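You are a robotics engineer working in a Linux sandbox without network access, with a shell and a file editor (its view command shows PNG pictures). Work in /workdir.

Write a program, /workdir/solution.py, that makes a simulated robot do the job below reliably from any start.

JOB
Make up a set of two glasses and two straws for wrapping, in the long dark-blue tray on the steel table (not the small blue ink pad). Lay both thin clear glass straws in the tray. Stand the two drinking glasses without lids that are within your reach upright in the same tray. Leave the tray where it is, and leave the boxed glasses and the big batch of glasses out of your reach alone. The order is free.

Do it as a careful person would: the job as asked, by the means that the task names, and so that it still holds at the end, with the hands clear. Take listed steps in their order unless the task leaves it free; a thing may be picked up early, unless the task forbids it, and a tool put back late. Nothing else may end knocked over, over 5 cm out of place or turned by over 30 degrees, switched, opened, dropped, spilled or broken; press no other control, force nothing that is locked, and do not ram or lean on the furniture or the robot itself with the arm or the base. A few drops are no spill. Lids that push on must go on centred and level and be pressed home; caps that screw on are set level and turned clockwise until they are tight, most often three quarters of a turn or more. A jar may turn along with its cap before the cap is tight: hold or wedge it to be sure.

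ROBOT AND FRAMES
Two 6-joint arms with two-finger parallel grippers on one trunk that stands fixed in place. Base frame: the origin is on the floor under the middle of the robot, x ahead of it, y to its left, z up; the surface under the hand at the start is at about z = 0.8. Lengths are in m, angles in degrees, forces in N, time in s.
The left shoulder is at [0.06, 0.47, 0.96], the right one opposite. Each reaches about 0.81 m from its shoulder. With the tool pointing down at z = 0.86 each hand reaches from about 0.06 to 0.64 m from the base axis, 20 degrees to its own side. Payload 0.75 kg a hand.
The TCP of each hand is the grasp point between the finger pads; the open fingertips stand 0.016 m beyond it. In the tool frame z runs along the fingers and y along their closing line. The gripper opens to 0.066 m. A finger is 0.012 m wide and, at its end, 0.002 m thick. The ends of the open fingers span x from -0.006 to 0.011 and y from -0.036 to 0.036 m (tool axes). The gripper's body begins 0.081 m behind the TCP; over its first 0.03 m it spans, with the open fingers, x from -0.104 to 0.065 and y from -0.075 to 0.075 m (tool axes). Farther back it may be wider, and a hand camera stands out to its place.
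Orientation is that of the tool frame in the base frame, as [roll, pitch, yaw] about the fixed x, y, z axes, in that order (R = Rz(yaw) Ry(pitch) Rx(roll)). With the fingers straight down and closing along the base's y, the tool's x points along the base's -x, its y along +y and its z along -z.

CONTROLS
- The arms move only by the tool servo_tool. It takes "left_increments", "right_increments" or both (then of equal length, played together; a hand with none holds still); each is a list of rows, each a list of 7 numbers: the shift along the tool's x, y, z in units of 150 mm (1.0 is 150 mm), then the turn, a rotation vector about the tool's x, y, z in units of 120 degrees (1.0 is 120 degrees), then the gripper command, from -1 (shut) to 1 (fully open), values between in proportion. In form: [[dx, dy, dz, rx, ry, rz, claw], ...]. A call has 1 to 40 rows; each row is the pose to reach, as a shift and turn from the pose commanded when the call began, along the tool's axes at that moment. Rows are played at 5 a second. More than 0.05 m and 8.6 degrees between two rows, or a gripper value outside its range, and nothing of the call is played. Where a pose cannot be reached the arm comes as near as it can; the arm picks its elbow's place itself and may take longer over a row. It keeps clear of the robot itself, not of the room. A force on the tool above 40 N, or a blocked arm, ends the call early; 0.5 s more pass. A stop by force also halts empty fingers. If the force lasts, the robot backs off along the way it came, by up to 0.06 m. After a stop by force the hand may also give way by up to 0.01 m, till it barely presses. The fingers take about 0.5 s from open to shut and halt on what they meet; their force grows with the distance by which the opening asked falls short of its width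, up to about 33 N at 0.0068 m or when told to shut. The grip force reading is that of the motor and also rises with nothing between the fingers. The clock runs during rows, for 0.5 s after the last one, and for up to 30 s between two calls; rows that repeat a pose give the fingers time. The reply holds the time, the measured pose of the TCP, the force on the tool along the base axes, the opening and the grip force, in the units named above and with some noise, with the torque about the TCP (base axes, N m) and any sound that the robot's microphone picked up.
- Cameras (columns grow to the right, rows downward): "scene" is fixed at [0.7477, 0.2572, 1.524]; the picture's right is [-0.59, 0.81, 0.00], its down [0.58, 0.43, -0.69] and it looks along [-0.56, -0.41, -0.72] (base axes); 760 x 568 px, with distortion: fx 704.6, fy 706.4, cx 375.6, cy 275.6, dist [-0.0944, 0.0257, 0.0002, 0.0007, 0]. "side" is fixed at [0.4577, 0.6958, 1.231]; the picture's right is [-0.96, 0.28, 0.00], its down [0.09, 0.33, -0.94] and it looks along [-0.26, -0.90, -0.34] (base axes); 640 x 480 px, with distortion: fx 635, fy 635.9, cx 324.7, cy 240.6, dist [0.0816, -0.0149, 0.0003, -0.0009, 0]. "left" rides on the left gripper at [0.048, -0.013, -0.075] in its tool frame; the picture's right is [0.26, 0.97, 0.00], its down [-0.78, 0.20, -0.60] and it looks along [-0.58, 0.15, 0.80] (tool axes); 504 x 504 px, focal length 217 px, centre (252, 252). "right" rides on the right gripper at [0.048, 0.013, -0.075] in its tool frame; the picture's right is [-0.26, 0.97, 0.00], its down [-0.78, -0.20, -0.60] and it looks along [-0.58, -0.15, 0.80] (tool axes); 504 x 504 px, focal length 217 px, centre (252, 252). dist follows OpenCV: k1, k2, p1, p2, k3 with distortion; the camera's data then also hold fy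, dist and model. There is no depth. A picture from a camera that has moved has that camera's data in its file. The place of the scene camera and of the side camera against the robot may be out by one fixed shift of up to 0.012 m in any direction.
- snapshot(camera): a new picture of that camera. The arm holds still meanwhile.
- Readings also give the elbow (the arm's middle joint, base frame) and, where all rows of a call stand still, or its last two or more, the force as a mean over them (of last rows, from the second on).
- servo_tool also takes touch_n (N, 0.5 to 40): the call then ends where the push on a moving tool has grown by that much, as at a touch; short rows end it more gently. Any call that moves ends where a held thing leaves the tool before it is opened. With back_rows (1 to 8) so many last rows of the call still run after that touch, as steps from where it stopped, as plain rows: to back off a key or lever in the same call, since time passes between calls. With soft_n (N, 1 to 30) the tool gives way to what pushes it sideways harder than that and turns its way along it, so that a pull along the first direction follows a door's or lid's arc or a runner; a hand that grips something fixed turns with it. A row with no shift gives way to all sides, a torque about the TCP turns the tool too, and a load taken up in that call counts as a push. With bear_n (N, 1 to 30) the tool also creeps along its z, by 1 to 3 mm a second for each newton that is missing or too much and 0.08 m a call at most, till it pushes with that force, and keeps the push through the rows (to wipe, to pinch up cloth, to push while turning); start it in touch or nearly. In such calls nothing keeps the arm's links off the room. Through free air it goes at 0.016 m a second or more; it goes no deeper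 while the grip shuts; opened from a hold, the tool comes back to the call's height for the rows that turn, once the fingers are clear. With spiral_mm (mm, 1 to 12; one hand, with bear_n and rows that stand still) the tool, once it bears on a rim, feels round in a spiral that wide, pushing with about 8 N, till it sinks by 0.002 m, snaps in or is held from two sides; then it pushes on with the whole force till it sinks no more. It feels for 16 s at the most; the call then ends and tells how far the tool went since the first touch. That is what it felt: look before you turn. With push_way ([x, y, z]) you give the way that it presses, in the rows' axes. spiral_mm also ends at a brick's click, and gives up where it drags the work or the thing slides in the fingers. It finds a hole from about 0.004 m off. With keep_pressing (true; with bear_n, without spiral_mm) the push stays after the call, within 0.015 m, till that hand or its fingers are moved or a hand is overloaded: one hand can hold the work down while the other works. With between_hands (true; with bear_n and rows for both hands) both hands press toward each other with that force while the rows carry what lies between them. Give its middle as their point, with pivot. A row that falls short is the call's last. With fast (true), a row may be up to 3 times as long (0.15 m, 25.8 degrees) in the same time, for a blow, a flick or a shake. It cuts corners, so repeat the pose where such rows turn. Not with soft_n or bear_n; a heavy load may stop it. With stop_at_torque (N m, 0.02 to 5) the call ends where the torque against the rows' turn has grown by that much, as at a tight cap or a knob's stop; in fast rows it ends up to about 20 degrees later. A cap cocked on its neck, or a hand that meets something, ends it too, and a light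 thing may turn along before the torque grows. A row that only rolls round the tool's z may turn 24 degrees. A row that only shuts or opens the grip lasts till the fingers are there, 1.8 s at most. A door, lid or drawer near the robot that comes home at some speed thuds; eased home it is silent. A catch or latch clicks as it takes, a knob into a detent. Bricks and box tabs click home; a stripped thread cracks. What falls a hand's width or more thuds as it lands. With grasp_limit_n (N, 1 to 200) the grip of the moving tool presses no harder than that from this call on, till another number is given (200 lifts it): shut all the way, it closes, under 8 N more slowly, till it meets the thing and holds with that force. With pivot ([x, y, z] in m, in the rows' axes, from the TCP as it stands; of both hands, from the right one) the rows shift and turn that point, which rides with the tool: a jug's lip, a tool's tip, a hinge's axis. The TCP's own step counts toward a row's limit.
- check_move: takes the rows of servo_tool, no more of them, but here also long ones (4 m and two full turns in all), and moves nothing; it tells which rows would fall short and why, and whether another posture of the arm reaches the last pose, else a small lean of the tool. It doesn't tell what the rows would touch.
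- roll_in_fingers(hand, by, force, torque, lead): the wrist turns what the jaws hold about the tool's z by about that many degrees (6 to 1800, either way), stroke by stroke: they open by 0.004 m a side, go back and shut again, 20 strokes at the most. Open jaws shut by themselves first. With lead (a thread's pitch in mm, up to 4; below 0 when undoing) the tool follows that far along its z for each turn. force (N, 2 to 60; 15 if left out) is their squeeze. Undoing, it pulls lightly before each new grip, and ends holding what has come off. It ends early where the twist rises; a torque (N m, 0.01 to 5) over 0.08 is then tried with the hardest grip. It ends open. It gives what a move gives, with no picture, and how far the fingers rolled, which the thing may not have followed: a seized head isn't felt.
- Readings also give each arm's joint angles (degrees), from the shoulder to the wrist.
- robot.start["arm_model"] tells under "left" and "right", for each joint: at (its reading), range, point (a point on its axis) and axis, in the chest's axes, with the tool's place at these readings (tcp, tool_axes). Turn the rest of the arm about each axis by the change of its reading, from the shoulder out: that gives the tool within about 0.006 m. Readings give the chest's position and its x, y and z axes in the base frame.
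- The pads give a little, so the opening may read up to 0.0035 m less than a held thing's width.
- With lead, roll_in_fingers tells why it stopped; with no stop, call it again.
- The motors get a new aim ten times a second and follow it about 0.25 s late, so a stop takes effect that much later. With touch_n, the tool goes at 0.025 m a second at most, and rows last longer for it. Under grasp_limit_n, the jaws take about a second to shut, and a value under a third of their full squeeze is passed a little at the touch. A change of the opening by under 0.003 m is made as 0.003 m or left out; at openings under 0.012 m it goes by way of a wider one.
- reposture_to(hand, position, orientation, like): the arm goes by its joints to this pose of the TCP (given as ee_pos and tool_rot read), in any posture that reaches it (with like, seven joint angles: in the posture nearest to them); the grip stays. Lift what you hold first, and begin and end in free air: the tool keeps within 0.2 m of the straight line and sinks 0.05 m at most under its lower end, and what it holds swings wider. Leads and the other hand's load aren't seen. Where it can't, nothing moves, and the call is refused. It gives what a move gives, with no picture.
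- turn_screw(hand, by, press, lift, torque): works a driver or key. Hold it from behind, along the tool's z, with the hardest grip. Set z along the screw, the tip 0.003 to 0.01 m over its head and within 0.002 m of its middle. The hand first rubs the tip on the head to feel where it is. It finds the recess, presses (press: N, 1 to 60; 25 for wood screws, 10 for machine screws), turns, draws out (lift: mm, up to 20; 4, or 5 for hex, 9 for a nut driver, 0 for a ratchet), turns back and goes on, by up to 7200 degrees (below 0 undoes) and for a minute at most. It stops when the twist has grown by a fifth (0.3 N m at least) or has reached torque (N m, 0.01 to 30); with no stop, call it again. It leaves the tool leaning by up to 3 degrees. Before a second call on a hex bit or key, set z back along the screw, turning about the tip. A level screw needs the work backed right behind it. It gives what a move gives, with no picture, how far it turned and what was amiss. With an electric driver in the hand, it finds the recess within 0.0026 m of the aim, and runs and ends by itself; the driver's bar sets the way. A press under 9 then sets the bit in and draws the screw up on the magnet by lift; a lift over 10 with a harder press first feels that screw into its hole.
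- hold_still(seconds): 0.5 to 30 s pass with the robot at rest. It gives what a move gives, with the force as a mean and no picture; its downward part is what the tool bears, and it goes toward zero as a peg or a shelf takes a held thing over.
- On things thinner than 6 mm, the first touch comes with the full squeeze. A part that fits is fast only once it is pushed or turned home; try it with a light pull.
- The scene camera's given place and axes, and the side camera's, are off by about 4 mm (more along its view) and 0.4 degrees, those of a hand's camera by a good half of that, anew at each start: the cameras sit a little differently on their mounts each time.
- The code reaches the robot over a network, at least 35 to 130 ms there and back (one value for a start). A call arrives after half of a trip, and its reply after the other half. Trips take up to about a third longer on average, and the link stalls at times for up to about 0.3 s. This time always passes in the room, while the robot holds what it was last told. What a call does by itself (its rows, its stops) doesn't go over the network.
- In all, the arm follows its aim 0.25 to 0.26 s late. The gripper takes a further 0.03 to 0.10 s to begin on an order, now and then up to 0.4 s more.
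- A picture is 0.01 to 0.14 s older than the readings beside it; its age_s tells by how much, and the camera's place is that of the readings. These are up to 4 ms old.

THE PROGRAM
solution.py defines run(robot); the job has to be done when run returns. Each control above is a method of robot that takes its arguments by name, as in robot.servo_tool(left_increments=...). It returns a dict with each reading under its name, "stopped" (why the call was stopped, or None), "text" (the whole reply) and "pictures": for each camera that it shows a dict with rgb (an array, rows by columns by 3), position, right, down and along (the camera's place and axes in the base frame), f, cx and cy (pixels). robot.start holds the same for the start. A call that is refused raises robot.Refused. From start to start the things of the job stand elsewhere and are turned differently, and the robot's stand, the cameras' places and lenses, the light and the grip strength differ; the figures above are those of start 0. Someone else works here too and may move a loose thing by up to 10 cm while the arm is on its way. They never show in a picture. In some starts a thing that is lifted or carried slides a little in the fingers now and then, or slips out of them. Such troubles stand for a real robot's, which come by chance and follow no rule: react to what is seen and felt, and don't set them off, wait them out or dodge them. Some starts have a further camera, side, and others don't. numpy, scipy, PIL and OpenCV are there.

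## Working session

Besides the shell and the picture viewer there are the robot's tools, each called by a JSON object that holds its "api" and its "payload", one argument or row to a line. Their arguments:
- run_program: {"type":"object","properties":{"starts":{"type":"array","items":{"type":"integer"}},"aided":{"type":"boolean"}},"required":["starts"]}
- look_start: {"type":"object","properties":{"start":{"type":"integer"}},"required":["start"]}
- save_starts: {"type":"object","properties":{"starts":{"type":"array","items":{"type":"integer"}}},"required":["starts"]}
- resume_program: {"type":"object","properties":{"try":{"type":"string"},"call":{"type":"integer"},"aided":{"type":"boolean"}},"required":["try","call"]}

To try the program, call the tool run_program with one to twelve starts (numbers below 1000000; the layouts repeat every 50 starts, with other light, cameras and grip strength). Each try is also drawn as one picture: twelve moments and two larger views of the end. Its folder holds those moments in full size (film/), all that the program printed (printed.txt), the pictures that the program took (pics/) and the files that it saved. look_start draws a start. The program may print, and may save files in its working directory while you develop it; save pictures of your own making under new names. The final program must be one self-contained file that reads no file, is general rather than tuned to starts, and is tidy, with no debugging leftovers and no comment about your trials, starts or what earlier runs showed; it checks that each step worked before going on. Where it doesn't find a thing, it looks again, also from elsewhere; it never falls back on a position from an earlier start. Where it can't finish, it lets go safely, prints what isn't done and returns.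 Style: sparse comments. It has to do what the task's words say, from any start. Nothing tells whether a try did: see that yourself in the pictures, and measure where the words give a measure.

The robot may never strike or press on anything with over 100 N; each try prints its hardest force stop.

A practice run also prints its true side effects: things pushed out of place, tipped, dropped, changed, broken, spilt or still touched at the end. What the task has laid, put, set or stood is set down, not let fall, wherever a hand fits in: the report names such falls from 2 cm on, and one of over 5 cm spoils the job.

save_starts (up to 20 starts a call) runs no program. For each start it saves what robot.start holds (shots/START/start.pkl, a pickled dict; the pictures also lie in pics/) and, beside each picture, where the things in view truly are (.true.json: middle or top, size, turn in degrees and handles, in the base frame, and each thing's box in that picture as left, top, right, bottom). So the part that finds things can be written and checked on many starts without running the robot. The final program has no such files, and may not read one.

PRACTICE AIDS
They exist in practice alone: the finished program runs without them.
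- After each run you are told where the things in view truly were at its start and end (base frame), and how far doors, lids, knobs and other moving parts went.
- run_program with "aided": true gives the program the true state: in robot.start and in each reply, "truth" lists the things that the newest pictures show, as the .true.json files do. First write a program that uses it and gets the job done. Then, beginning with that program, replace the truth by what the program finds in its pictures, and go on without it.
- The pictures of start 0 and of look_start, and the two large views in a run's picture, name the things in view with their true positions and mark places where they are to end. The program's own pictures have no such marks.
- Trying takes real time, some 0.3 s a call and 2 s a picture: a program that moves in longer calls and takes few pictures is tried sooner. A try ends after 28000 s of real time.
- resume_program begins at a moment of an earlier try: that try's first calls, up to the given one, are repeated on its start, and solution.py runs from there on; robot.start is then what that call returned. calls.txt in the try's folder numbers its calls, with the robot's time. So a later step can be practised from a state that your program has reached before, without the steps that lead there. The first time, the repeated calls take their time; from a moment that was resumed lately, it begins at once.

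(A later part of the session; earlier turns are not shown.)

```bash
cd /workdir/src; sed -n 1,420p r_job.py
```

```text
# ---------------------------------------------------------------- the job

# Places of the left hand (x, y, z, yaw, pitch, roll) that show the table from many sides; mirrored for the right.
PARK = (0.24, 0.42, 1.1, -35, 0, 0)
SURVEY = ((0.23, 0.26, 1.04, -100, 15, 30), (0.36, 0.13, 1.05, -150, -10, -5), (0.29, 0.18, 1.03, -90, -25, 15),
          (0.21, 0.21, 1.03, -90, -20, 30), (0.34, 0.0, 1.03, -30, 25, 20), (0.36, 0.09, 1.03, 60, -25, -15),
          (0.23, 0.08, 1.05, 70, -20, -25), (0.33, 0.15, 1.03, -20, 0, -30))
ALL_THINGS = Block(np.eye(4), (2, 2), 0, TABLE + GLASS_HEIGHT, 0.03, 30)
STRAW_SEEN, LAID_SEEN, GLASS_SEEN, TRAY_SEEN = 0.22, 0.09, 0.24, 0.3
STRAW_HOLD, GLASS_HOLD = (0.0053, 0.0082), (0.0012, 0.012)
LOOKING_APERTURE = 0.038
STRAW_HOVER, GLASS_HOVER = 0.034 * UP, (PINCH_DEPTH + 0.014) * UP
UPRIGHT = np.radians(4)
ROUNDS, MOVES = 10, 10

Load = namedtuple("Load", "home points")


def mirrored(arm, place):
    x, y, z, yaw, pitch, roll = place
    return posed(np.r_[x, arm.side * y, z, np.radians([arm.side * yaw, pitch, arm.side * roll])])


def without(things, *gone):
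    return [thing for thing in things if not any(thing is one for one in gone)]


def same_straw(one, other):
    aside = within(flat_pose(*one[:2, 3], yaw_of(one)), straw_line(other))
    return np.abs(aside[:, 1]).max() < 0.018 and abs(aside[:, 0].mean()) < 0.18


def holding(arm, held, rim, yaw, pitch):
    """The tool's pose that has the held glass upright with its rim at that place."""
    R = pointing_down(yaw, pitch)
    R = leaning(R @ held[:3, 2]).T @ R
    return pose(rim - R @ held[:3, 3], R)


class Job:
    def __init__(self, robot):
        self.robot, self.rig = robot, Rig(robot.start)
        self.arms = [Arm(robot, self.rig, hand) for hand in HANDS]
        self.random = np.random.default_rng(0)
        self.tray, self.front, self.straws, self.glasses, self.doubted = None, None, [], [], []

    # Looking

    def look(self, camera):
        reply = self.robot.snapshot(camera=camera)
        opening = {arm.hand: arm.opening for arm in self.arms}.get(camera)
        return self.rig.view(camera, reply["pictures"][camera], opening)

    def tour(self, vary):
        for arm in self.arms:
            self.park(arm)
        views = [self.look(camera) for camera in self.robot.start["pictures"] if camera not in HANDS]
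        for arm in self.arms:
            arm.aperture = FULL_OPENING
            for place in SURVEY:
                changes = self.random.uniform(-1, 1, (8, 6)) * [0.03, 0.04, 0, 15, 5, 5] * vary
                options = [mirrored(arm, place + change) for change in changes]
                self.travel(arm, next((T for T in options if arm.strain(T) < 1), mirrored(arm, place)), [ALL_THINGS])
                views.append(self.look(arm.hand))
            self.park(arm)
        return views

    def survey(self, again):
        views = self.tour(vary=again)
        self.tray = self.locate_tray(views)
        self.front = table_front(work_chart(views, TABLE + STRAW_R))
        self.glasses = self.locate_glasses(views)
        self.straws = self.locate_straws(views, again)

    def locate_tray(self, views):
        guesses = [guess for guess in (self.tray, find_tray(views)) if guess is not None]
        if not guesses:
            raise Trouble("the tray was not found")
        guess = max(guesses, key=lambda one: self.rig.fit(views, one)[1])
        tray, share = self.rig.fit(views, guess, learn=self.tray is None)
        if share < 1.5 * TRAY_SEEN:
            raise Trouble("the tray was not seen clearly")
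        return tray

    def locate_glasses(self, views):
        glasses = []
        for rim, strength in find_glasses(work_chart(views, TABLE + GLASS_HEIGHT + 0.002), 2):
            if strength > GLASS_SEEN:
                seeing = [view for view in views if view.sees(view.project(glass_points(rim))).mean() > 0.7]
                nearest = sorted(seeing or views, key=lambda view: np.linalg.norm(view.eye - rim))[:4]
                glasses.append(self.glass_at(*fit_glass(nearest, rim, UP, (0.006, 0.006, 0.006), 0.15)[:2]))
        return glasses

    def glass_at(self, rim, axis):
        if tilt(axis) > UPRIGHT:
            return Glass(rim, axis)
        return Glass(np.r_[rim[:2], GLASS_HEIGHT + (FLOOR if beyond_tray(self.tray, rim) < 0 else TABLE)], UP)

    def locate_laid(self, views):
        return [straw for straw, strength in straws_in_tray(views, self.tray)
                if strength > LAID_SEEN and lies_in(self.tray, straw)]

    def locate_straws(self, views, may_lean):
        straws = self.locate_laid(views)
        if len(straws) < 2:
            for view in views:
                hide_walls(view, self.tray)
            found = [(refit_straw(views, straw, (0.05, 0.004), 0.03)[0], strength)
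                     for straw, strength in straws_at(views, self.tray, TABLE + STRAW_R, straws)]
            if may_lean:
                lines = straws_at(views, self.tray, TABLE + TRAY_HEIGHT, straws)
                found += [leaning_straw(views, self.tray, line) for line, _ in lines + found]
            for straw, strength in sorted(found, key=lambda one: -one[1]):
                if strength > STRAW_SEEN and not any(same_straw(straw, other) for other in straws):
                    straws.append(straw)
        return straws[:2]

    def tray_from(self, view):
        """The tray as this one picture shows it, which takes out what error is left in the arm."""
        tray, share = self.rig.fit([view], self.tray, reaches=(14, 9, 6, 4, 3))
        seen_from = view.T
        self.rig.place(view)
        tray = view.T @ np.linalg.inv(seen_from) @ tray
        if share > TRAY_SEEN and gap(tray, self.tray)[0] < 0.015:
            return flat_pose(*tray[:2, 3], yaw_of(tray), TABLE)
        if not TRAY_SEEN / 2 < share <= TRAY_SEEN:
            self.doubt("tray", self.tray[:3, 3])
        return self.tray

    def check_glasses(self):
        """The glasses that the arms don't hide from the scene camera have to be where they were."""
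        view = self.look("scene")
        for arm in self.arms:
            for link in arm_links(arm):
                view.hide(link)
        for glass in self.glasses:
            if (view.sees(view.project(glass_points(glass.rim)[::2])).mean() > 0.7
                    and fit_glass([view], *glass, (0.005, 0.005, 0.003), 0.03)[2] < GLASS_SEEN):
                self.doubt("glass", glass.rim)

    def doubt(self, name, place):
        """Calls for a new survey, unless one has already found the thing at this place again."""
        if not any(name == other and np.linalg.norm(place - where) < 0.015 for other, where in self.doubted):
            self.doubted.append((name, place))
            raise Trouble(f"the {name} is not where it was")

    # How far the job is

    def standing(self):
        return [glass for glass in self.glasses
                if tilt(glass.axis) < UPRIGHT and beyond_tray(self.tray, glass.rim) < 0.008 - GLASS_R]

    def laid(self):
        """The straws in the tray that are out of the way of the glasses yet to come."""
        room = (0.033, 0.028, 0.0)[len(self.standing())]
        return [straw for straw in self.straws if lies_in(self.tray, straw)
                and (self.lane_of(straw) * within(self.tray, straw_line(straw, 7)[1:-1])[:, 1]).min() > room]

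    def lane_of(self, straw):
        return 1 if within(self.tray, straw[:3, 3])[1] > 0 else -1

    def done(self):
        return len(self.laid()) == len(self.standing()) == 2

    # Going about

    def blocks(self, *but):
        return (SURROUNDINGS + [glass_block(glass.rim) for glass in without(self.glasses, *but)]
                + [straw_block(straw) for straw in without(self.straws, *but, *self.laid())])

    def way(self, arm, start, goal, blocks):
        points = hand_points(arm.aperture) if arm.load is None else np.r_[hand_points(arm.opening), arm.load.points]
        worst, path = route(arm, start, goal, points, blocks, level=arm.load is not None)
        if worst > TOO_RISKY:
            raise Trouble(f"the {arm.hand} arm has no clear way")
        return path

    def travel(self, arm, goal, blocks, speed=0.18):
        arm.move(*self.way(arm, arm.pose, goal, blocks), speed=speed)

    def over_the_top(self, arm, goal):
        return route(arm, arm.pose, goal, hand_points(arm.aperture), self.blocks(), level=False)[1]

    def park(self, arm):
        goal = mirrored(arm, PARK)
        if gap(arm.pose, goal)[0] > 0.03:
            arm.move(*self.over_the_top(arm, goal))

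    def approach(self, arm, goal, aperture):
        self.park(*without(self.arms, arm))
        if arm.pose[2, 3] < CRUISE - 0.05:
            arm.move(self.over_the_top(arm, goal)[0])
        arm.aperture = aperture
        self.travel(arm, goal, self.blocks() + wall_blocks(self.tray))
        self.check_glasses()

    def check_hold(self, arm, widths):
        if not widths[0] < arm.opening < widths[1]:
            raise Trouble(f"the {arm.hand} hand does not hold what it should")

    # Straws

    def next_straw(self, *away):
        """The best move of the farther loose straw, or None; the glasses in away are taken to be gone."""
        laid = self.laid()
        loose = sorted(without(self.straws, *laid), key=lambda straw: -straw[0, 3])
        lanes = {-1, 1} - {self.lane_of(straw) for straw in laid}
        plans = [{lane: plan_straw(self.arms, self.tray, straw, lane, self.blocks(straw, *away)) for lane in lanes}
                 for straw in loose]
        pairings = [[options[lane] for options, lane in zip(plans, order)]
                    for order in itertools.permutations(lanes, len(loose))]
        return min(pairings, key=lambda pairing: sum(plan.cost if plan else 2 * TOO_RISKY for plan in pairing))[0]

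    def confirm_straw(self, arm, straw):
        """The straw as the hand's camera shows it; from there, its ends are only seen roughly."""
        view = self.look(arm.hand)
        if lies_in(self.tray, straw):
            found, strength, _ = refit_straw([view], straw, (0.01, 0.01), 0.08, FloorChart)
        else:
            hide_walls(view, self.tray)
            found, strength, _ = refit_straw([view], straw, (0.11, 0.01), 0.08)
        along = within(found, straw[:3, 3])[0]
        if strength < 0.12 or not -0.035 < along < 0.015:
            self.doubt("straw", straw[:3, 3])
        return straw if strength < 0.12 else found @ pose([along, 0, 0])

    def pick_straw(self, plan):
        arm, straw, form = plan.arm, plan.straw @ plan.way, (plan.along, plan.pitch, plan.roll)
        self.approach(arm, shifted(straw_grip(straw, *form), STRAW_HOVER), LOOKING_APERTURE)
        for _ in range(2):
            straw = self.confirm_straw(arm, straw)
            grip = straw_grip(straw, *form)
            arm.settle(shifted(grip, STRAW_HOVER))
        arm.grip(plan.aperture, 2)
        arm.move(shifted(grip, 0.008 * UP), speed=0.05)
        arm.follow(shifted(grip, -(0.004 + 0.005 * abs(plan.roll)) * UP), speed=0.03)
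        raised, points = carrying(plan._replace(straw=straw, way=np.eye(4)))
        arm.load, self.straws = Load(grip, points), without(self.straws, plan.straw)
        arm.grip(0, 6, grasp_limit_n=15)
        self.check_hold(arm, STRAW_HOLD)
        arm.move(raised, speed=0.06)
        self.check_hold(arm, STRAW_HOLD)

    def held_along(self, views, plan):
        """Where along the straw the fingers really hold it."""
        guess = views[0].tool @ np.linalg.inv(straw_grip(np.eye(4), plan.along, plan.pitch, 0))
        straw, strength, _ = refit_straw(views, guess, (0.1, 0.006), 0.04, FloorChart)
        return plan.along - (within(guess, straw[:3, 3])[0] if strength > LAID_SEEN else 0)

    def lay_straw(self, plan):
        self.pick_straw(plan)
        arm, shown = plan.arm, laying(self.tray, plan)[0]
        self.travel(arm, shown, self.blocks(), speed=0.1)
        self.check_hold(arm, STRAW_HOLD)
        views = [self.look(arm.hand), self.look("scene")]
        tray = self.tray_from(views[0])
        plan = plan._replace(along=self.held_along(views, plan))
        arm.load = Load(arm.load.home, carrying(plan)[1])
        _, above, lay = laying(tray, plan)
        self.travel(arm, above, self.blocks(), speed=0.07)
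        arm.settle(above, 0.003)
        self.check_hold(arm, STRAW_HOLD)
        arm.move(shifted(lay, 0.01 * UP), speed=0.05)
        arm.settle(shifted(lay, 0.01 * UP))
        arm.follow(lay, speed=0.03)
        arm.grip(0.014)
        arm.load = None
        arm.move(shifted(lay, 0.002 * plan.lane * tray[:3, 1] + 0.01 * UP), speed=0.025)
        arm.move(shifted(lay, 0.03 * UP), shifted(shown, 0.017 * UP), speed=0.06)
        self.confirm_laid(arm, tray)

    def confirm_laid(self, arm, tray):
        views = [self.look(arm.hand), self.look("scene")]
        outside = [straw for straw in self.straws if not lies_in(self.tray, straw)]
        expected = len(self.straws) - len(outside) + 1
        tray, share = self.rig.fit(views, tray, reaches=(14, 9, 6, 4, 3))
        if share > TRAY_SEEN:
            self.tray = tray
        inside = self.locate_laid(views)
        if len(inside) != expected:
            raise Trouble("a straw does not lie in the tray as it should")
        self.straws = inside + outside

    # Glasses

    def free_spots(self):
        """Places for a glass on the bare table between the arms."""
        spots = lattice(np.arange(self.front + 0.06, 0.44, 0.03), np.arange(-0.13, 0.171, 0.03), [TABLE + GLASS_HEIGHT])
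        return [spot for spot in spots if beyond_tray(self.tray, spot) > GLASS_R + 0.025
                and all(block.distance(spot * [1, 1, 0]) > GLASS_R + 0.02 for block in self.blocks())]

    def next_glass(self):
        standing = self.standing()
        loose = without(self.glasses, *standing)
        if loose:
            return plan_glasses(self.arms, slots_in(self.tray, self.straws), loose, standing, self.free_spots())

    def make_room(self):
        """The move of a glass that stands in a straw's way, or None."""
        for away in [*itertools.combinations(self.glasses, 1), self.glasses]:
            plan = self.next_straw(*away)
            if plan:
                start, load = carrying(plan)
                stances = [plan.arm.stance(T) for T in (start, *laying(self.tray, plan))]
                points = np.r_[hand_points(plan.aperture), load]
                swept = np.concatenate([carried(T, points) for T in along_path(stances, 0.03, 0.2)])
                moves = []
                for glass, spot in itertools.product(away, self.free_spots()):
                    picks, places = (glass_grips(self.arms, rim, self.blocks(glass)) for rim in (glass.rim, spot))
                    move = plan_transfer(glass, picks, spot, places)
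                    moves.append(move._replace(cost=move.cost + min(glass_block(spot).cost(swept), TOO_RISKY / 2)))
                return min((move for move in moves if move.cost < TOO_RISKY), key=lambda m: m.cost, default=None)

    def confirm_glass(self, arm, glass):
        """Where the rim is; from above, the glass's lean shows too poorly to be measured anew."""
        rim, axis, strength = fit_glass([self.look(arm.hand)], *glass, (0.016, 0.016, 0.005), 0.02)
        if strength < GLASS_SEEN:
            raise Trouble("the glass is not where it should be")
        return self.glass_at(rim, glass.axis)

    def held_glass(self, view, guess):
        """The pose of the glass's rim in the hand."""
        rim, axis, strength = fit_glass([view], *(view.tool @ guess)[:3, [3, 2]].T, (0.012, 0.012, 0.025), 0.25, 0.03)
        if strength < 0.15:
            raise Trouble("the glass was not seen in the hand")
        return np.linalg.inv(view.tool) @ pose(rim, leaning(axis))

    def pick_glass(self, plan):
        """Lifts the glass; gives where it stood and how it sits in the hand."""
        arm = plan.arm
        self.approach(arm, shifted(glass_grip(arm, plan.glass.rim, plan.yaw, plan.pitch), GLASS_HOVER), PINCH_APERTURE)
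        rim = self.confirm_glass(arm, plan.glass).rim
        grip = glass_grip(arm, rim, plan.yaw, plan.pitch)
        arm.settle(shifted(grip, GLASS_HOVER))
        arm.move(grip, speed=0.05)
        arm.settle(grip)
        arm.load, self.glasses = Load(grip, within(grip, glass_points(rim))), without(self.glasses, plan.glass)
        arm.grip(0, 6, grasp_limit_n=200)
        self.check_hold(arm, GLASS_HOLD)
        arm.move(shifted(grip, GLASS_LIFT * UP), speed=0.05)
        return rim, np.linalg.inv(grip) @ pose(rim)

    def carry_to_tray(self, arm, goal):
        """Takes a load toward a goal, as far as it stays clear of the tray."""
        stances = [arm.stance(T) for T in (arm.pose, *self.way(arm, arm.pose, goal, self.blocks()))]
        clear = list(itertools.takewhile(lambda T: beyond_tray(self.tray, carried(T, arm.load.points)).min() > 0.02,
                                         along_path(stances, 0.01, 0.05)))
        if clear:
            arm.move(*clear, speed=0.12)

    def carry_over_wall(self, arm, goal):
        raised = shifted(arm.pose, (TABLE + OVER_WALL - carried(arm.pose, arm.load.points)[:, 2].min()) * UP)
        arm.move(raised, *self.way(arm, raised, goal, self.blocks() + wall_blocks(self.tray)), speed=0.2)

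    def move_glass(self, plan):
        arm, spot = plan.arm, plan.spot
        home, held = self.pick_glass(plan)

        def inspect(least_depth):
            nonlocal held
            self.check_hold(arm, GLASS_HOLD)
            view = self.look(arm.hand)
            held = self.held_glass(view, held)
            arm.load = Load(holding(arm, held, home, plan.yaw, plan.pitch), carried(held, glass_points(np.zeros(3))))
            if -within(held, TIP)[2] < least_depth:
                raise Trouble("the glass has slid in the fingers")
            return view

        def over(height):
            return holding(arm, held, spot + height * UP, plan.spot_yaw, plan.pitch)

        inspect(PINCH_DEPTH / 2)
        arm.settle(shifted(arm.load.home, GLASS_LIFT * UP), 0.004)
        self.carry_to_tray(arm, over(GLASS_LIFT))
        height = GLASS_LIFT
        if gap(arm.pose, over(height))[0] > 0.015:
            inspect(PINCH_DEPTH / 2)
            height = OVER_WALL + TABLE + GLASS_HEIGHT - spot[2]
            self.carry_over_wall(arm, over(height))
        for height, next_height in ((height, 0.012), (0.012, -0.004)):
            view = inspect(-np.inf)
            if beyond_tray(self.tray, plan.spot) < 0:
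                spot = carried(self.tray_from(view), within(self.tray, plan.spot))
            arm.settle(over(height))
            arm.follow(over(next_height), speed=0.035)
        if arm.pose[2, 3] > over(0.005)[2, 3]:
            raise Trouble("the glass does not get down")
        arm.grip(0.026)
        arm.load = None
        self.glasses.append(Glass(spot, UP))
        arm.move(shifted(arm.pose, GLASS_HOVER + 0.004 * UP), speed=0.05)
        self.glasses[-1] = self.confirm_glass(arm, self.glasses[-1])
        if np.linalg.norm(self.glasses[-1].rim - spot) > 0.01:
            raise Trouble("the glass does not stand as it was put")

    # The whole

    def let_go(self, arm):
        """Puts back what the hand still holds, opens it and lifts it clear."""
        def level_with(T):
            return shifted(arm.pose, (T[2, 3] - arm.pose[2, 3]) * UP)

        if arm.opening > GLASS_HOLD[0]:
            above = shifted(arm.load.home, OVER_WALL * UP)
            if gap(level_with(above), above)[0] > 0.01:
                with contextlib.suppress(Trouble):
                    arm.settle(level_with(above), 0.003)
                    self.travel(arm, above, self.blocks(), speed=0.1)
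            arm.follow(shifted(level_with(arm.load.home), -0.002 * UP), speed=0.03)
        arm.grip(0.024)
        arm.load = None
        arm.follow(shifted(arm.pose, 0.045 * UP), speed=0.05)

    def work(self):
        for _ in range(MOVES):
            if self.done():
                return
            plan = (self.next_straw() or self.make_room()) if without(self.straws, *self.laid()) else self.next_glass()
            if plan is None:
                raise Trouble("nothing more can be moved")
```

```bash
cd /workdir/src; sed -n 410,445p r_job.py; cat c_calib.py d_find.py
```

```text
        arm.grip(0.024)
        arm.load = None
        arm.follow(shifted(arm.pose, 0.045 * UP), speed=0.05)

    def work(self):
        for _ in range(MOVES):
            if self.done():
                return
            plan = (self.next_straw() or self.make_room()) if without(self.straws, *self.laid()) else self.next_glass()
            if plan is None:
                raise Trouble("nothing more can be moved")
            (self.lay_straw if isinstance(plan, StrawPlan) else self.move_glass)(plan)

    def run(self):
        short = 0
        for attempt in range(ROUNDS + 1):
            try:
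                self.survey(again=attempt > 0)
                if self.done():
                    return
                short = short + 1 if len(self.straws) + len(self.glasses) < 4 else 0
                if attempt < ROUNDS and short not in (1, 2):
                    self.work()
            except (Trouble, self.robot.Refused) as trouble:
                print(f"Looking afresh: {trouble}.")
                for arm in self.arms:
                    if arm.load:
                        self.let_go(arm)
        print(f"Not done: {2 - len(self.laid())} straws and {2 - len(self.standing())} glasses are not in the tray.")


def run(robot):
    Job(robot).run()
# ---------------------------------------------------------------- calibration

JOINT_SPREAD = np.radians([1.2, 0.7, 0.7, 3.5, 2.0, 2.5])
MOUNT_SPREAD = np.r_[[0.002] * 3, np.radians([0.3] * 3)]
STAND_SPREAD = np.r_[[0.009] * 3, np.radians([0.5] * 3)]
VIEW_SPREAD = np.r_[[0.0004] * 3, np.radians([0.08] * 3)]


class Rig:
    """What is known of the arms' joint offsets and of how the cameras sit."""

    def __init__(self, start):
        self.chain = {hand: Chain(start, hand) for hand in HANDS}
        self.mount = {hand: np.linalg.inv(read_pose(start, hand)) @ camera_pose(start["pictures"][hand])
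                      for hand in HANDS}
        self.offset = {hand: np.zeros(6) for hand in HANDS}
        self.slip = {name: np.zeros(6) for name in start["pictures"]}
        self.casts = {name: [] for name in start["pictures"]}

    def view(self, name, picture, opening=FULL_OPENING):
        view = View(name, picture, self.casts[name])
        if name in HANDS:
            view.q = self.chain[name].joints(view.given @ np.linalg.inv(self.mount[name]))
            for side in (-1, 1):
                view.hide(finger_corners(side, opening), self.mount[name])
        self.place(view)
        return view

    def camera_on(self, hand):
        return self.mount[hand] @ nudge(self.slip[hand])

    def place(self, view):
        if view.name in HANDS:
            view.tool = self.chain[view.name].tool(view.q + self.offset[view.name])
            view.T = view.tool @ self.camera_on(view.name)
        else:
            view.T = view.given @ nudge(self.slip[view.name])

    def fit(self, views, rough, learn=False, reaches=(24, 20, 14, 9, 6, 4, 3, 3)):
        """Fits the tray, and with learn the rig, to the tray's outline; gives it and the share that agrees."""
        names = list(self.slip)
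        known = np.array([*self.offset.values(), *self.slip.values()]) * (not learn)
        doubt = [JOINT_SPREAD] * 2 + [MOUNT_SPREAD if name in HANDS else STAND_SPREAD for name in names]
        spread = np.r_[0.03, 0.03, 0.3, np.ravel(doubt) * (1 if learn else 1e-6),
                       np.tile(VIEW_SPREAD * (1 if learn else 2), len(views))]
        x = np.zeros(len(spread))
        blocks, columns = x[3:].reshape(-1, 6), np.arange(3, len(x)).reshape(-1, 6)

        def apply():
            self.offset = dict(zip(HANDS, known[:2] + blocks[:2]))
            self.slip = dict(zip(names, known[2:] + blocks[2:len(known)]))
            for view, own in zip(views, blocks[-len(views):]):
                self.place(view)
                view.T = view.T @ nudge(own)
            return rough @ flat_pose(*x[:3])

        tray = apply()
        for reach in reaches:
            matches = [tray_edges(view, tray, reach) for view in views]
            for _ in range(3):
                H, g = np.diag(spread ** -2.0), x / spread ** 2
                agreed = 0
                for view, own, (local, found, normals) in zip(views, columns[-len(views):], matches):
                    miss, rows = edge_rows(view, carried(tray, local), found, normals)
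                    agreed += np.sum(np.abs(miss) < 1.2)
                    used = [np.arange(3), columns[2 + names.index(view.name)], own]
                    moves = [frame_twists(tray)[:, [0, 1, 5]], -frame_twists(view.T), -frame_twists(view.T)]
                    if view.name in HANDS:
                        points, axes, _ = self.chain[view.name].links(view.q + self.offset[view.name])
                        used.append(columns[HANDS.index(view.name)])
                        moves.append(-twists(points, axes))
                    used, J = np.concatenate(used), rows @ np.hstack(moves)
                    weight = (3 / reach) ** 2 / (1 + (miss / (reach / 4)) ** 2) ** 2
                    H[np.ix_(used, used)] += J.T @ (J * weight[:, None])
                    g[used] += J.T @ (weight * miss)
                x -= np.linalg.solve(H, g)
                tray = apply()
        in_sight = sum(v.sees(v.project(carried(tray, tray_outline(within(tray, v.eye))[0]))).sum() for v in views)
        return tray, agreed / (in_sight + 5)


# ---------------------------------------------------------------- straws and glasses

def best_fit(score, candidates, rounds=6):
    """The best of the candidate rows, improved by ever closer trials around the leaders."""
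    random = np.random.default_rng(0)
    for _ in range(rounds):
        values = np.concatenate([score(candidates[k:k + 3000]) for k in range(0, len(candidates), 3000)])
        leaders = candidates[np.argsort(-values)[:24]]
        steps = random.normal(size=(400, len(leaders))) @ (leaders - leaders.mean(0)) / len(leaders) ** 0.5
        candidates = np.r_[leaders, leaders[random.integers(6, size=400)] + steps * random.uniform(0, 1, (400, 1))]
    return leaders[0], values.max()


def lattice(*axes):
    return np.stack(np.meshgrid(*axes, indexing="ij"), -1).reshape(-1, len(axes))


def around(centre, reach, count):
    return centre + np.random.default_rng(0).uniform(-1, 1, (count, len(reach))) * reach


class Chart:
    """The fine lines that several views show on a flat patch, on a grid in the patch's frame."""

    faint = 0.12

    def __init__(self, views, frame, half, step=0.0015):
        self.frame, self.half, self.step = frame, np.array(half), step
        x, y = np.meshgrid(*[np.arange(-h, h, step) for h in half])
        self.points = carried(frame, np.dstack([x, y, 0 * x]))
        self.gather(views)

    def gather(self, views):
        lines, weight, tint, grey, looks = 0, 0, 0, 0, 1e-3
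        for view in views:
            uv = view.project(self.points)
            found, bright = sample_complex(view.lines, uv), sample(view.grey, uv)
            normal = np.stack([np.cos(np.angle(found) / 2), np.sin(np.angle(found) / 2)], -1)
            down, right = (np.sum(np.gradient(uv, axis=k) * normal, -1) * (0.001 / self.step) for k in (0, 1))
            sharp = view.sees(uv) * (bright < 240) * np.minimum(np.hypot(right, down), 1)
            lines = lines - sharp * np.abs(found) * np.exp(2j * np.arctan2(down, right))
            weight, tint = weight + sharp, tint + sharp * sample(view.blue, uv)
            grey, looks = grey + view.sees(uv) * bright, looks + view.sees(uv)
        self.grey = grey / looks
        self.tint = smooth((tint / (weight + 1e-3)).astype(np.float32), 1.5)
        self.known = (weight / (weight + 0.3)).astype(np.float32)
        self.lines = channels(lines / (weight + 0.3))

    def ignore(self, mask):
        self.known[mask] = self.lines[mask] = 0

    @cached_property
    def busy(self):
        """Where stains, crumbs and opaque things change the brightness or the colour."""
        shade = np.abs(gradient(smooth(np.log(self.grey + 10), 1.2)))
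        busy = (shade > 0.045) | (np.abs(gradient(self.tint)) > 0.007)
        return cv2.morphologyEx(busy.astype(np.uint8), cv2.MORPH_CLOSE, np.ones((9, 9), np.uint8)) > 0

    def inside(self, frame, half):
        return (np.abs(within(frame, self.points)[..., :2]) < half).all(-1)

    def evidence(self, spots, directions):
        """How strongly lines run in these directions at these spots (both complex), and how well that is known."""
        uv = (channels(spots) + self.half) / self.step
        return (sample_complex(self.lines, uv) * np.conj(directions) ** 2).real, sample(self.known, uv)

    def straw_profile(self, rows, along, across):
        direction = np.exp(1j * rows[:, 2, None, None])
        spots = (rows[:, 0] + 1j * rows[:, 1])[:, None, None] + direction * (along[:, None] + 1j * np.array(across))
        return self.evidence(spots, direction)

    def straw(self, candidates, limits=np.inf):
        """The likeliest straw (x, y, angle): its pose, the strength of its lines and the share of it in sight."""
        along = np.arange(-0.1225, 0.125, 0.005)
        on = np.abs(along) < STRAW_HALF

        def excess(rows):
            lines, known = self.straw_profile(rows, along, (-0.003, 0, 0.003, -0.011, 0.011))
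            return lines[..., :3].mean(-1) - np.maximum(lines[..., 3:], 0).mean(-1), known[..., 1]

        def score(rows):
            lines, known = excess(rows)
            gain = np.minimum(lines, 0.5) - self.faint * known
            stray = np.sum((rows / limits) ** 2, 1) * 0.1 + 100 * (np.abs(rows) > limits).any(1)
            return gain[:, on].sum(1) - np.maximum(gain[:, ~on], 0).sum(1) - stray

        if len(candidates) > 3000:
            quick = np.concatenate([self.straw_profile(part, along[on][1::3], (0,))[0].sum((1, 2))
                                    for part in np.array_split(candidates, 20)])
            candidates = candidates[np.argsort(-quick)[:3000]]
        row, _ = best_fit(score, candidates)
        lines, known = (v[0, on] for v in excess(row[None]))
        return self.frame @ flat_pose(*row), lines.sum() / (known.sum() + 3), known.mean()

    def straws(self, count, candidates, limits=np.inf):
        found = []
        for _ in range(count):
            straw, strength, share = self.straw(candidates, limits)
            found.append((straw, strength * min(1, share / 0.5)))
            self.ignore(self.inside(straw, (STRAW_HALF + 0.005, 0.008)))
        return found

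    def ring(self, candidates, radius):
        """The likeliest ring (x, y): its middle and the strength of its lines."""
        spokes = np.exp(2j * np.pi * np.arange(36) / 36)

        def score(rows):
            lines, known = self.evidence((rows @ [1, 1j])[:, None] + radius * spokes, 1j * spokes)
            return lines.sum(1) / (known.sum(1) + 6)

        row, strength = best_fit(score, candidates, 3)
        return carried(self.frame, np.r_[row, 0]), strength


class FloorChart(Chart):
    """Against the tray's dark floor a straw is a pale band; the frame's x has to run roughly along it."""

    faint = 0.07

    def gather(self, views):
        across = np.ones((int(0.0155 / self.step), 1), np.uint8)
        pale, weight = 0, 0
        for view in views:
            uv = view.project(self.points)
            blue, red = smooth(sample(view.blue, uv), 0.7), smooth(np.log(sample(view.rgb[..., 0], uv) + 10), 0.7)
            floor = cv2.morphologyEx((blue > 0.2).astype(np.uint8), cv2.MORPH_CLOSE, across) * view.sees(uv)
            band = np.minimum(2 * cv2.morphologyEx(red, cv2.MORPH_TOPHAT, across),
                              3 * cv2.morphologyEx(blue, cv2.MORPH_BLACKHAT, across))
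            pale, weight = pale + floor * np.clip(band - 0.05, 0, 0.5), weight + floor
        self.known = (weight / (weight + 0.1)).astype(np.float32)
        self.lines = channels(cv2.blur(pale / (weight + 0.1), (5, 1)))


WORK_MIDDLE, WORK_HALF = (0.41, 0.04), (0.26, 0.36)


def work_chart(views, z):
    return Chart(views, flat_pose(*WORK_MIDDLE, 0, z), WORK_HALF)


def table_front(chart):
    rise = np.median(chart.grey[:, 6:] - chart.grey[:, :-6], 0)[:110]
    return chart.points[0, rise.argmax() + 3, 0]


def straw_line(straw, count=2):
    return carried(straw, np.outer(np.linspace(-STRAW_HALF, STRAW_HALF, count), [1, 0, 0]))


def lies_in(tray, straw):
    ends = straw_line(straw)
    return beyond_tray(tray, ends).max() < 0.005 and ends[:, 2].max() < FLOOR + 2 * STRAW_R


def resting(straw, tray):
    """How a straw at this place rests on the table, the tray's floor and its walls."""
    level, marks = flat_pose(*straw[:2, 3], yaw_of(straw)), np.linspace(-STRAW_HALF, STRAW_HALF, 80)
    beyond = beyond_tray(tray, straw_line(level, 80))
    heights = np.select([beyond < 0.001, beyond < 0.007], [FLOOR, TABLE + TRAY_TOP], TABLE) + STRAW_R
    slopes = (heights[40:] - heights[:40, None]) / (marks[40:] - marks[:40, None])
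    middles = heights[:40, None] - slopes * marks[:40, None]
    return level @ pose(middles.max() * UP, rot_y(-np.arctan(slopes.flat[middles.argmax()])))


def refit_straw(views, straw, reach, turn, kind=Chart):
    """A straw near a guess, in the guess's own plane: pose, strength and share in sight."""
    chart = kind(views, straw, (0.13 + reach[0], 0.02 + reach[1] + 0.1 * turn), 0.001)
    return chart.straw(around(0, (*reach, turn), 3000), (*reach, turn))


def straws_in_tray(views, tray):
    """The two likeliest straws on the tray's floor, with their strengths."""
    for view in views:
        hide_walls(view, tray, near_only=True)
    chart = FloorChart(views, shifted(tray, (FLOOR + STRAW_R - TABLE) * UP), TRAY_HALF + 0.02, 0.001)
    chart.ignore(~chart.inside(tray, TRAY_INNER))
    candidates = lattice(np.arange(-0.05, 0.051, 0.01), np.arange(-0.05, 0.051, 0.004), np.arange(-0.5, 0.51, 0.04))
    return chart.straws(2, candidates, (0.06, 0.06, 0.6))


def straws_at(views, tray, z, known):
    """The likeliest straws at one height, apart from those known."""
    chart = work_chart(views, z)
    chart.ignore((smooth(chart.busy.astype(np.float32), 1.5) > 0.15) & ~chart.inside(tray, TRAY_HALF + 0.01))
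    chart.ignore(chart.points[..., 0] < table_front(chart) + 0.005)
    for straw in known:
        chart.ignore(chart.inside(straw, (STRAW_HALF + 0.005, 0.011)))
    candidates = lattice(*[np.arange(-h + 0.04, h - 0.04, 0.005) for h in chart.half], np.radians(np.arange(0, 180, 4)))
    return chart.straws(2 - len(known), candidates)


def leaning_straw(views, tray, line):
    """The likeliest straw near a line that rests on the tray's wall, with its strength."""
    fits = [(line, 0)]
    for shift in np.arange(-0.1, 0.101, 0.025):
        guess = resting(line @ pose([shift, 0, 0]), tray)
        if guess[2, 3] > FLOOR + 2 * STRAW_R:
            fits.append(refit_straw(views, guess, (0.015, 0.008), 0.06)[:2])
    return max(fits, key=lambda fit: fit[1])


def find_glasses(chart, count):
    """Middles of the likeliest rims, with their strengths."""
    candidates = lattice(*[np.arange(-h + 0.03, h - 0.03, 0.003) for h in chart.half])
    found = []
    for _ in range(count):
        found.append(chart.ring(candidates, RIM_R))
        chart.ignore(np.linalg.norm(chart.points - found[-1][0], axis=-1) < GLASS_R + 0.004)
    return found


def edge_strength(field, uv, normals):
    return (sample_complex(field, uv) * (normals @ [1, -1j]) ** 2).real


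def glass_outline(rims, axes, eye):
    """For many glasses at once: points and tangents of the rim and of the outline, and how far that stands out."""
    rims, axes = rims[:, None], axes[:, None]
    off = eye - rims - np.sum((eye - rims) * axes, -1, keepdims=True) * axes
    near, far = unit(off), np.linalg.norm(off, axis=-1, keepdims=True)
    beside = np.cross(axes, near)

    def spoke(angle):
        return near * np.cos(angle) + beside * np.sin(angle)

    ring = spoke(np.linspace(-np.pi, np.pi, 60, endpoint=False)[:, None])
    grazing = np.arccos(np.minimum(GLASS_R / far, 1))
    foot = spoke(grazing * np.linspace(-1, 1, 12)[:, None])
    depths = np.tile(np.linspace(0.04, 0.135, 7), 2)[:, None]
    sides = spoke(grazing * np.repeat([-1, 1], 7)[:, None])
    body = rims + np.concatenate([GLASS_R * foot - (GLASS_HEIGHT - 0.004) * axes, GLASS_R * sides - depths * axes], 1)
    tangents = np.concatenate([np.cross(axes, foot), axes + 0 * sides], 1)
    return (rims + RIM_R * ring, np.cross(axes, ring)), (body, tangents), np.clip(4 * far[:, 0, 0] / GLASS_R - 4.4, 0, 1)


def glass_scores(views, fields, rims, axes, bead):
    """For many glasses at once: how well the whole outline shows, and how well the rim does where it is in sight."""
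    ring_sum, body_sum, seen = 0, 0, 0
    for view, field in zip(views, fields):
        ring, body, distinct = glass_outline(rims, axes, view.eye)
        uv, normals = view.across(*ring)
        width = bead * view.focal[0] / np.linalg.norm(ring[0] - view.eye, axis=-1, keepdims=True)
        ring_sum += sum(edge_strength(field, uv + k * width * normals, normals) for k in (-1, 1)).mean(1) / 2
        seen += view.sees(uv).mean(1)
        body_sum += distinct * edge_strength(field, *view.across(*body)).mean(1)
    return (ring_sum + 0.5 * body_sum) / len(views), ring_sum / (seen + 0.1)


def fit_glass(views, rim, axis, reach, lean, faith=0.0):
    """The glass near a guess: the middle of its rim, its axis and the rim's strength. Faith favours the given axis."""
    tips = np.linalg.svd(axis[None])[2][1:]
    spread = np.r_[reach, lean, lean]

    def placed(rows):
        return rim + rows[:, :3], unit(axis + rows[:, 3:] @ tips)

    def score(rows):
        stray = 0.01 * np.sum((rows / spread) ** 2, 1) - faith * np.exp(-np.sum((rows[:, 3:] / 0.04) ** 2, 1))
        return glass_scores(views, fields, *placed(rows), bead)[0] - stray

    rows = np.r_[around(0, spread, 2500), around(0, spread / 4, 500)]
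    for blur, bead, shrink in ((5, 0, (0.003, 0.04)), (2, RIM_BEAD, (0.001, 0.025)), (0.6, RIM_BEAD, (0, 0))):
        fields = [smooth(view.edges, blur) for view in views]
        row, _ = best_fit(score, rows)
        rows = around(row, np.minimum(np.repeat(shrink, (3, 2)), spread), 1000)
    rims, axes = placed(row[None])
    return rims[0], axes[0], glass_scores(views, fields, rims, axes, RIM_BEAD)[1][0]
```

```bash
cd /workdir/dev; cat tap.py probe.py exp9.py summ.py rep.py t_job.py v1.py; ls ../runs | tail -12
```

```text
import pickle
class Tap:
    def __init__(s,robot):
        s.robot=robot;s.start=robot.start;s.Refused=robot.Refused;s.log=[('start',{},s.strip(robot.start))];s.last=robot.start;s.tag=''
    def strip(s,r):
        r=dict(r);r['pictures']={c:{k:(v if k!='rgb' else cv2.imencode('.png',v)[1]) for k,v in p.items()} for c,p in r.get('pictures',{}).items()}
        return r
    def __getattr__(s,name):
        def f(**kw):
            r=getattr(s.robot,name)(**kw);s.log.append((name,dict(kw,tag=s.tag),s.strip(r)));s.last=r;return r
        return f
    def save(s): pickle.dump(s.log,open('log.pkl','wb'))
    def true(s,name): return [t for t in s.last.get('truth',[]) if t['name']==name and 'centre' in t]
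np.set_printoptions(suppress=True,linewidth=200,precision=1)
import sys,traceback
ROUNDS=5
EV=[]
def _spy(owner,name,show=None):
    f=owner[name] if isinstance(owner,dict) else getattr(owner,name)
    def g(*a,**k):
        old=TAP.tag
        if not isinstance(owner,dict):TAP.tag=name
        try:out=f(*a,**k)
        finally:TAP.tag=old
        if show:EV.append((name,len(TAP.log)-1,show(a,k,out)))
        return out
    if isinstance(owner,dict):owner[name]=g
    else:setattr(owner,name,g)
def _plain(p):return p and {k:(v.hand if k=='arm' else v.rim if k=='glass' else v) for k,v in p._asdict().items()}
G_=globals()
_spy(G_,'fit_glass',lambda a,k,o:(a[1:],o));_spy(G_,'refit_straw',lambda a,k,o:(a[1:4],o,TAP.tag))
for n in('straws_at','straws_in_tray','find_glasses'):_spy(G_,n,lambda a,k,o:list(o))
_spy(G_,'leaning_straw',lambda a,k,o:[o])
for n in('next_straw','next_glass','make_room'):_spy(Job,n,lambda a,k,o:_plain(o))
_spy(Job,'tray_from',lambda a,k,o:o)
_spy(Job,'survey',lambda a,k,o:(list(a[0].straws),[tuple(g) for g in a[0].glasses],len(a[0].laid()),len(a[0].standing())))
_fit=Rig.fit
def _f(s,views,rough,learn=False,**k):
    o=_fit(s,views,rough,learn,**k);EV.append(('fit',len(TAP.log)-1,(len(views),learn,o,dict(s.offset),dict(s.slip))));return o
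Rig.fit=_f
for n in('lay_straw','pick_straw','move_glass','pick_glass','confirm_straw','held_along','confirm_laid','confirm_glass','held_glass','let_go','approach','check_glasses'):_spy(Job,n)
_T=Trouble.__init__
def _ti(s,*a):_T(s,*a);EV.append(('trouble',len(TAP.log)-1,a[0]))
Trouble.__init__=_ti
def run(robot):
    global TAP
    TAP=Tap(robot)
    try:Job(TAP).run()
    finally:TAP.save();pickle.dump(EV,open('ev.pkl','wb'))
# dev only: lets a straw go at a chosen point of its way, to practise recovery
_trav=Job.travel
def _sdrop(self,arm,goal,blocks,speed=.18):
    seed=int(TAP.start['left_ee_pos'][0]*1e4+TAP.start['right_ee_pos'][1]*1e4)%997
    rng=np.random.default_rng(seed+1);which=rng.integers(1,3);where=rng.uniform(-.025,.03)
    if arm.load is None or speed!=.1 or TAP.tag!='lay_straw':return _trav(self,arm,goal,blocks,speed)
    n=_sdrop.n=getattr(_sdrop,'n',0)+1
    if n!=which:return _trav(self,arm,goal,blocks,speed)
    poses=along_path([arm.stance(T) for T in(arm.pose,*self.way(arm,arm.pose,goal,blocks))],.005,.05);mid=arm.load.points.mean(0)
    k=next((k for k,T in enumerate(poses) if beyond_tray(self.tray,carried(T,mid))<where),len(poses)-1)
    arm.move(*poses[:k+1],speed=.1);print('drop',which,round(where*1000))
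    arm.grip(.013,3);arm.grip(0,3);raise Trouble('dropped')
Job.travel=_sdrop
_done=Job.done
Job.done=lambda s:len(s.laid())==2
from rep import *
def final(log,name):
    for i in range(len(log)-1,0,-1):
        t=things(log,i,name)
        if len(t)==(1 if 'tray' in name else 2):return t
def summary(run):
    log,ev=load_run(run);G,Tt,tray=gauge(log,ev);t=final(log,'straw tray')[0];E=flat_pose(*t['centre'][:2],np.radians(t['yaw']),TABLE)
    mm=lambda t:'(%.0f,%.1f,%.0f'%tuple(within(E,np.array(t['centre']))*1000)
    o=f"{run} calls {len(log)} tray {gap(E,Tt)[0]*1000:.0f}mm {D(wrap(yaw(E)-yaw(Tt),np.pi)):.0f}d S "+' '.join(mm(s)+f" y{wrap(s['yaw']-t['yaw'],180):.0f} t{s['tilt']:.0f})" for s in final(log,'glass straw'))+' G '+' '.join(mm(s)+f" t{s['tilt']:.0f})" for s in final(log,'drinking glass'))
    o+=' grips '+' '.join(f"{r[('left' if 'left_increments' in kw else 'right')+'_opening']*1000:.1f}" for n,kw,r in log if kw.get('grasp_limit_n')==15)
    o+=' '+str([(p['along'],round(D(p['pitch'])),round(D(p['roll']))) for n,i,p in ev if n=='next_straw' and p])
    print(o)
    for n,i,x in ev:
        if n=='trouble':print('     trouble',i,x[:110])
if __name__=='__main__':
    for a in sys.argv[1:]:
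        for f in sorted(glob.glob(f'/workdir/runs/{a}*')):summary(os.path.basename(f))
from lib import *
import os
np.set_printoptions(precision=1)
D=np.degrees
def yaw(T):return np.arctan2(T[1,0],T[0,0])
def load_run(run):
    return pickle.load(open(f'/workdir/runs/{run}/log.pkl','rb')),pickle.load(open(f'/workdir/runs/{run}/ev.pkl','rb'))
def things(log,i,name):
    return [t for t in log[i][2].get('truth') or [] if t['name']==name and 'centre' in t]
def gauge(log,ev):
    n,i,o=[e for e in ev if e[0]=='fit' and e[2][1]][0];tray=o[2][0]
    t=[t for k in range(i,0,-1) for t in things(log,k,'straw tray')][0]
    Tt=flat_pose(*t["centre"][:2],yaw(tray)+wrap(np.radians(t["yaw"])-yaw(tray),np.pi),TABLE)
    return tray@np.linalg.inv(Tt),Tt,tray
def rig_at(log,ev,i):
    st=dict(log[0][2]);rig=Rig(st);o=[e for e in ev if e[0]=='fit' and e[2][0]>1]
    o=([e for e in o if e[1]<=i] or o)[-1][2];rig.offset,rig.slip=o[3],o[4];return rig
def view_at(log,ev,i):
    rig=rig_at(log,ev,i);(c,p),=log[i][2]['pictures'].items();p=dict(p,rgb=cv2.imdecode(p['rgb'],1) if p['rgb'].ndim<3 else p['rgb'])
    last=[r for n,kw,r in log[:i+1] if 'left_opening' in r][-1]
    return rig,rig.view(c,p,last.get(c+'_opening',0))
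def report(run,full=False):
    log,ev=load_run(run);G,Tt,tray=gauge(log,ev);Ti=np.linalg.inv(Tt);Gi=np.linalg.inv(G)
    def state(i):
        o=[]
        for n in('glass straw','drinking glass','straw tray'):
            for t in things(log,i,n):
                p=carried(Ti,np.array(t['centre']))*1000
                if n=='straw tray' and np.abs(p[:2]).max()<2:continue
                o.append(f"{n[-5:].strip()[0]}({p[0]:.0f},{p[1]:.0f},{p[2]:.0f}"+(f" y{D(wrap(np.radians(t['yaw'])-yaw(Tt),np.pi)):.0f}" if n!='drinking glass' else '')+(f" t{t['tilt']:.0f})" if t.get('tilt') else ')'))
        return o
    def serr(i,T):
        T=Gi@T;c=things(log,i,'glass straw')
        if not c:return '?'
        t=min(c,key=lambda t:np.linalg.norm(T[:3,3]-t['centre']));E=np.linalg.inv(T)@flat_pose(*t['centre'][:2],np.radians(t['yaw']),t['centre'][2])
        return f"[{E[0,3]*1000:.0f} {E[1,3]*1000:.0f} {D(wrap(yaw(E),np.pi)):.1f}]"
    def gerr(i,rim,axis=UP):
        p=carried(Gi,rim-.073*axis);c=things(log,i,'drinking glass')
        if not c:return '?'
        t=min(c,key=lambda t:np.linalg.norm(p-t['centre']));return f"{((np.array(t['centre'])-p)*1000).round().astype(int)} t{D(tilt(axis)):.1f}/{t.get('tilt')}"
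    mm=lambda v:(within(tray,v[:3,3] if v.ndim>1 else v)[:2]*1000).round().astype(int)
    lines=[]
    for n,i,o in ev:
        if n=='fit':
            if not(o[1] or o[2][1]<.4):continue
            s=f'{o[0]} learn={o[1]} share {o[2][1]:.2f} d{mm(o[2][0])}'
        elif n=='tray_from':s=f'{mm(o)} {D(yaw(o)-yaw(tray)):.1f}'
        elif n in('straws_at','straws_in_tray','find_glasses','leaning_straw'):s=' '.join(f'{st:.2f} {mm(T)}' for T,st in o)
        elif n=='refit_straw':
            if o[2]=='survey':continue
            s=f'{o[2]} str {o[1][1]:.2f} share {o[1][2]:.2f} err {serr(i,o[1][0])} guess err {serr(i,o[0][0])}'
        elif n=='fit_glass':s=f'str {o[1][2]:.2f} err {gerr(i,*o[1][:2])} guess {gerr(i,*o[0][:2])}'
        elif n in('next_straw','next_glass','make_room') and o:s=' '.join(f"{k}={v if isinstance(v,str) else (round(D(v)) if k in('pitch','roll','yaw','spot_yaw') else mm(v) if np.ndim(v) else round(v,3))}" for k,v in o.items() if k!='way')
        elif n=='survey':s=' '.join(f's{mm(T)}z{(T[2,3]-.8)*1000:.0f}' for T in o[0])+' '+' '.join(f'g{mm(r)}t{D(tilt(a)):.0f}' for r,a in o[1])+f' laid {o[2]} standing {o[3]}'
        else:s=str(o)
        lines.append((i,1,f'{n} {s}'))
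    last=[]
    for i,(n,kw,r) in enumerate(log):
        if r.get('stopped'):lines.append((i,0,'STOP '+r['stopped'][:70]))
        s=state(i);new=' '.join(x for x in s if x not in last);last=list(dict.fromkeys(s+([] if len(s)>4 else last)))[:6]
        if full and n=='servo_tool' and(kw.get('tag')!='survey' or new):
            h='left' if 'left_increments' in kw else 'right';rig=rig_at(log,ev,i);C=rig.chain[h];T=C.tool(C.joints(read_pose(r,h))+rig.offset[h])
            lines.append((i,0,f"    {kw['tag'][:10]} {h[0]} n{len(kw[h+'_increments'])} tip {(within(tray,carried(T,TIP))*1000).round().astype(int)} op {r[h+'_opening']*1000:.1f} F{np.linalg.norm(r[h+'_ft_force']):.0f} {new}"))
        elif n=='snapshot' and kw.get('tag')!='survey' and new:lines.append((i,0,f"  pic {kw['camera']} {new}"))
    print('==',run)
    for i,_,s in sorted(lines,key=lambda l:l[:2]):
        if full in(False,True) or full[0]<=i<=full[1]:print(i,s)
def true_tray(log,ev,i):
    G,Tt,tray=gauge(log,ev);t=[t for k in range(i,0,-1) for t in things(log,k,'straw tray')][0]
    return G@flat_pose(*t['centre'][:2],yaw(Tt)+wrap(np.radians(t["yaw"])-yaw(Tt),np.pi),TABLE)
if __name__=='__main__':
    report(sys.argv[1],tuple(map(int,sys.argv[2:4])) if sys.argv[2:] else False)
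from rep import *
import time
class Fake:
    Refused=KeyError
    def __init__(s,d):s.start=d
def job_at(run,which=-1):
    log,ev=load_run(run);idx=[i for i,(n,kw,r) in enumerate(log) if n=='snapshot' and kw['tag']=='survey'];n=14+len(log[0][2]['pictures'])
    idx=[idx[k:k+n] for k in range(0,len(idx)-n+1,n)][which]
    job=Job(Fake(log[0][2]));job.rig=rig_at(log,ev,idx[-1])
    for a in job.arms:a.rig=job.rig
    V=[view_at(log,ev,i)[1] for i in idx];job.tray=gauge(log,ev)[2];job.tour=lambda vary:V
    return job,log,ev,idx,V
if __name__=='__main__':
  for run in sys.argv[1:]:
    for which in(0,-1):
        job,log,ev,idx,V=job_at(run,which);t0=time.time();job.survey(True);t1=time.time();G=gauge(log,ev)[0]
        print(run,which,job.done(),round(t1-t0),[(within(job.tray,s[:3,3])*1000).round() for s in job.straws],[((within(job.tray,g.rim)*1000).round(),round(D(tilt(g.axis)))) for g in job.glasses])
        if which==0:p=job.next_straw();q=job.next_glass();print('   ',p.cost,q.cost,round(time.time()-t1))
from rep import *
def tile(run,i,k=1):
    log,ev=load_run(run);rig,v=view_at(log,ev,i);T=true_tray(log,ev,i);im=show(v,.8)
    if k!=1:im=cv2.resize(im,None,fx=k,fy=k)
    dots(im,v.project(carried(T,tray_outline(within(T,v.eye))[0])),(0,0,255),k)
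    im=cv2.resize(im,(int(im.shape[1]*504*k/im.shape[0]),int(504*k)));cv2.putText(im,f'{run} {i}',(5,15),0,.5,(0,255,255),1);return im
if __name__=='__main__':
    cv2.imwrite('z.jpg',np.hstack([tile(sys.argv[1],int(i)) for i in sys.argv[2:]]))
027_start35
027_start36
027_start37
027_start38
028_start32
028_start33
029_start31
029_start34
029_start35
029_start36
029_start37
029_start39
```

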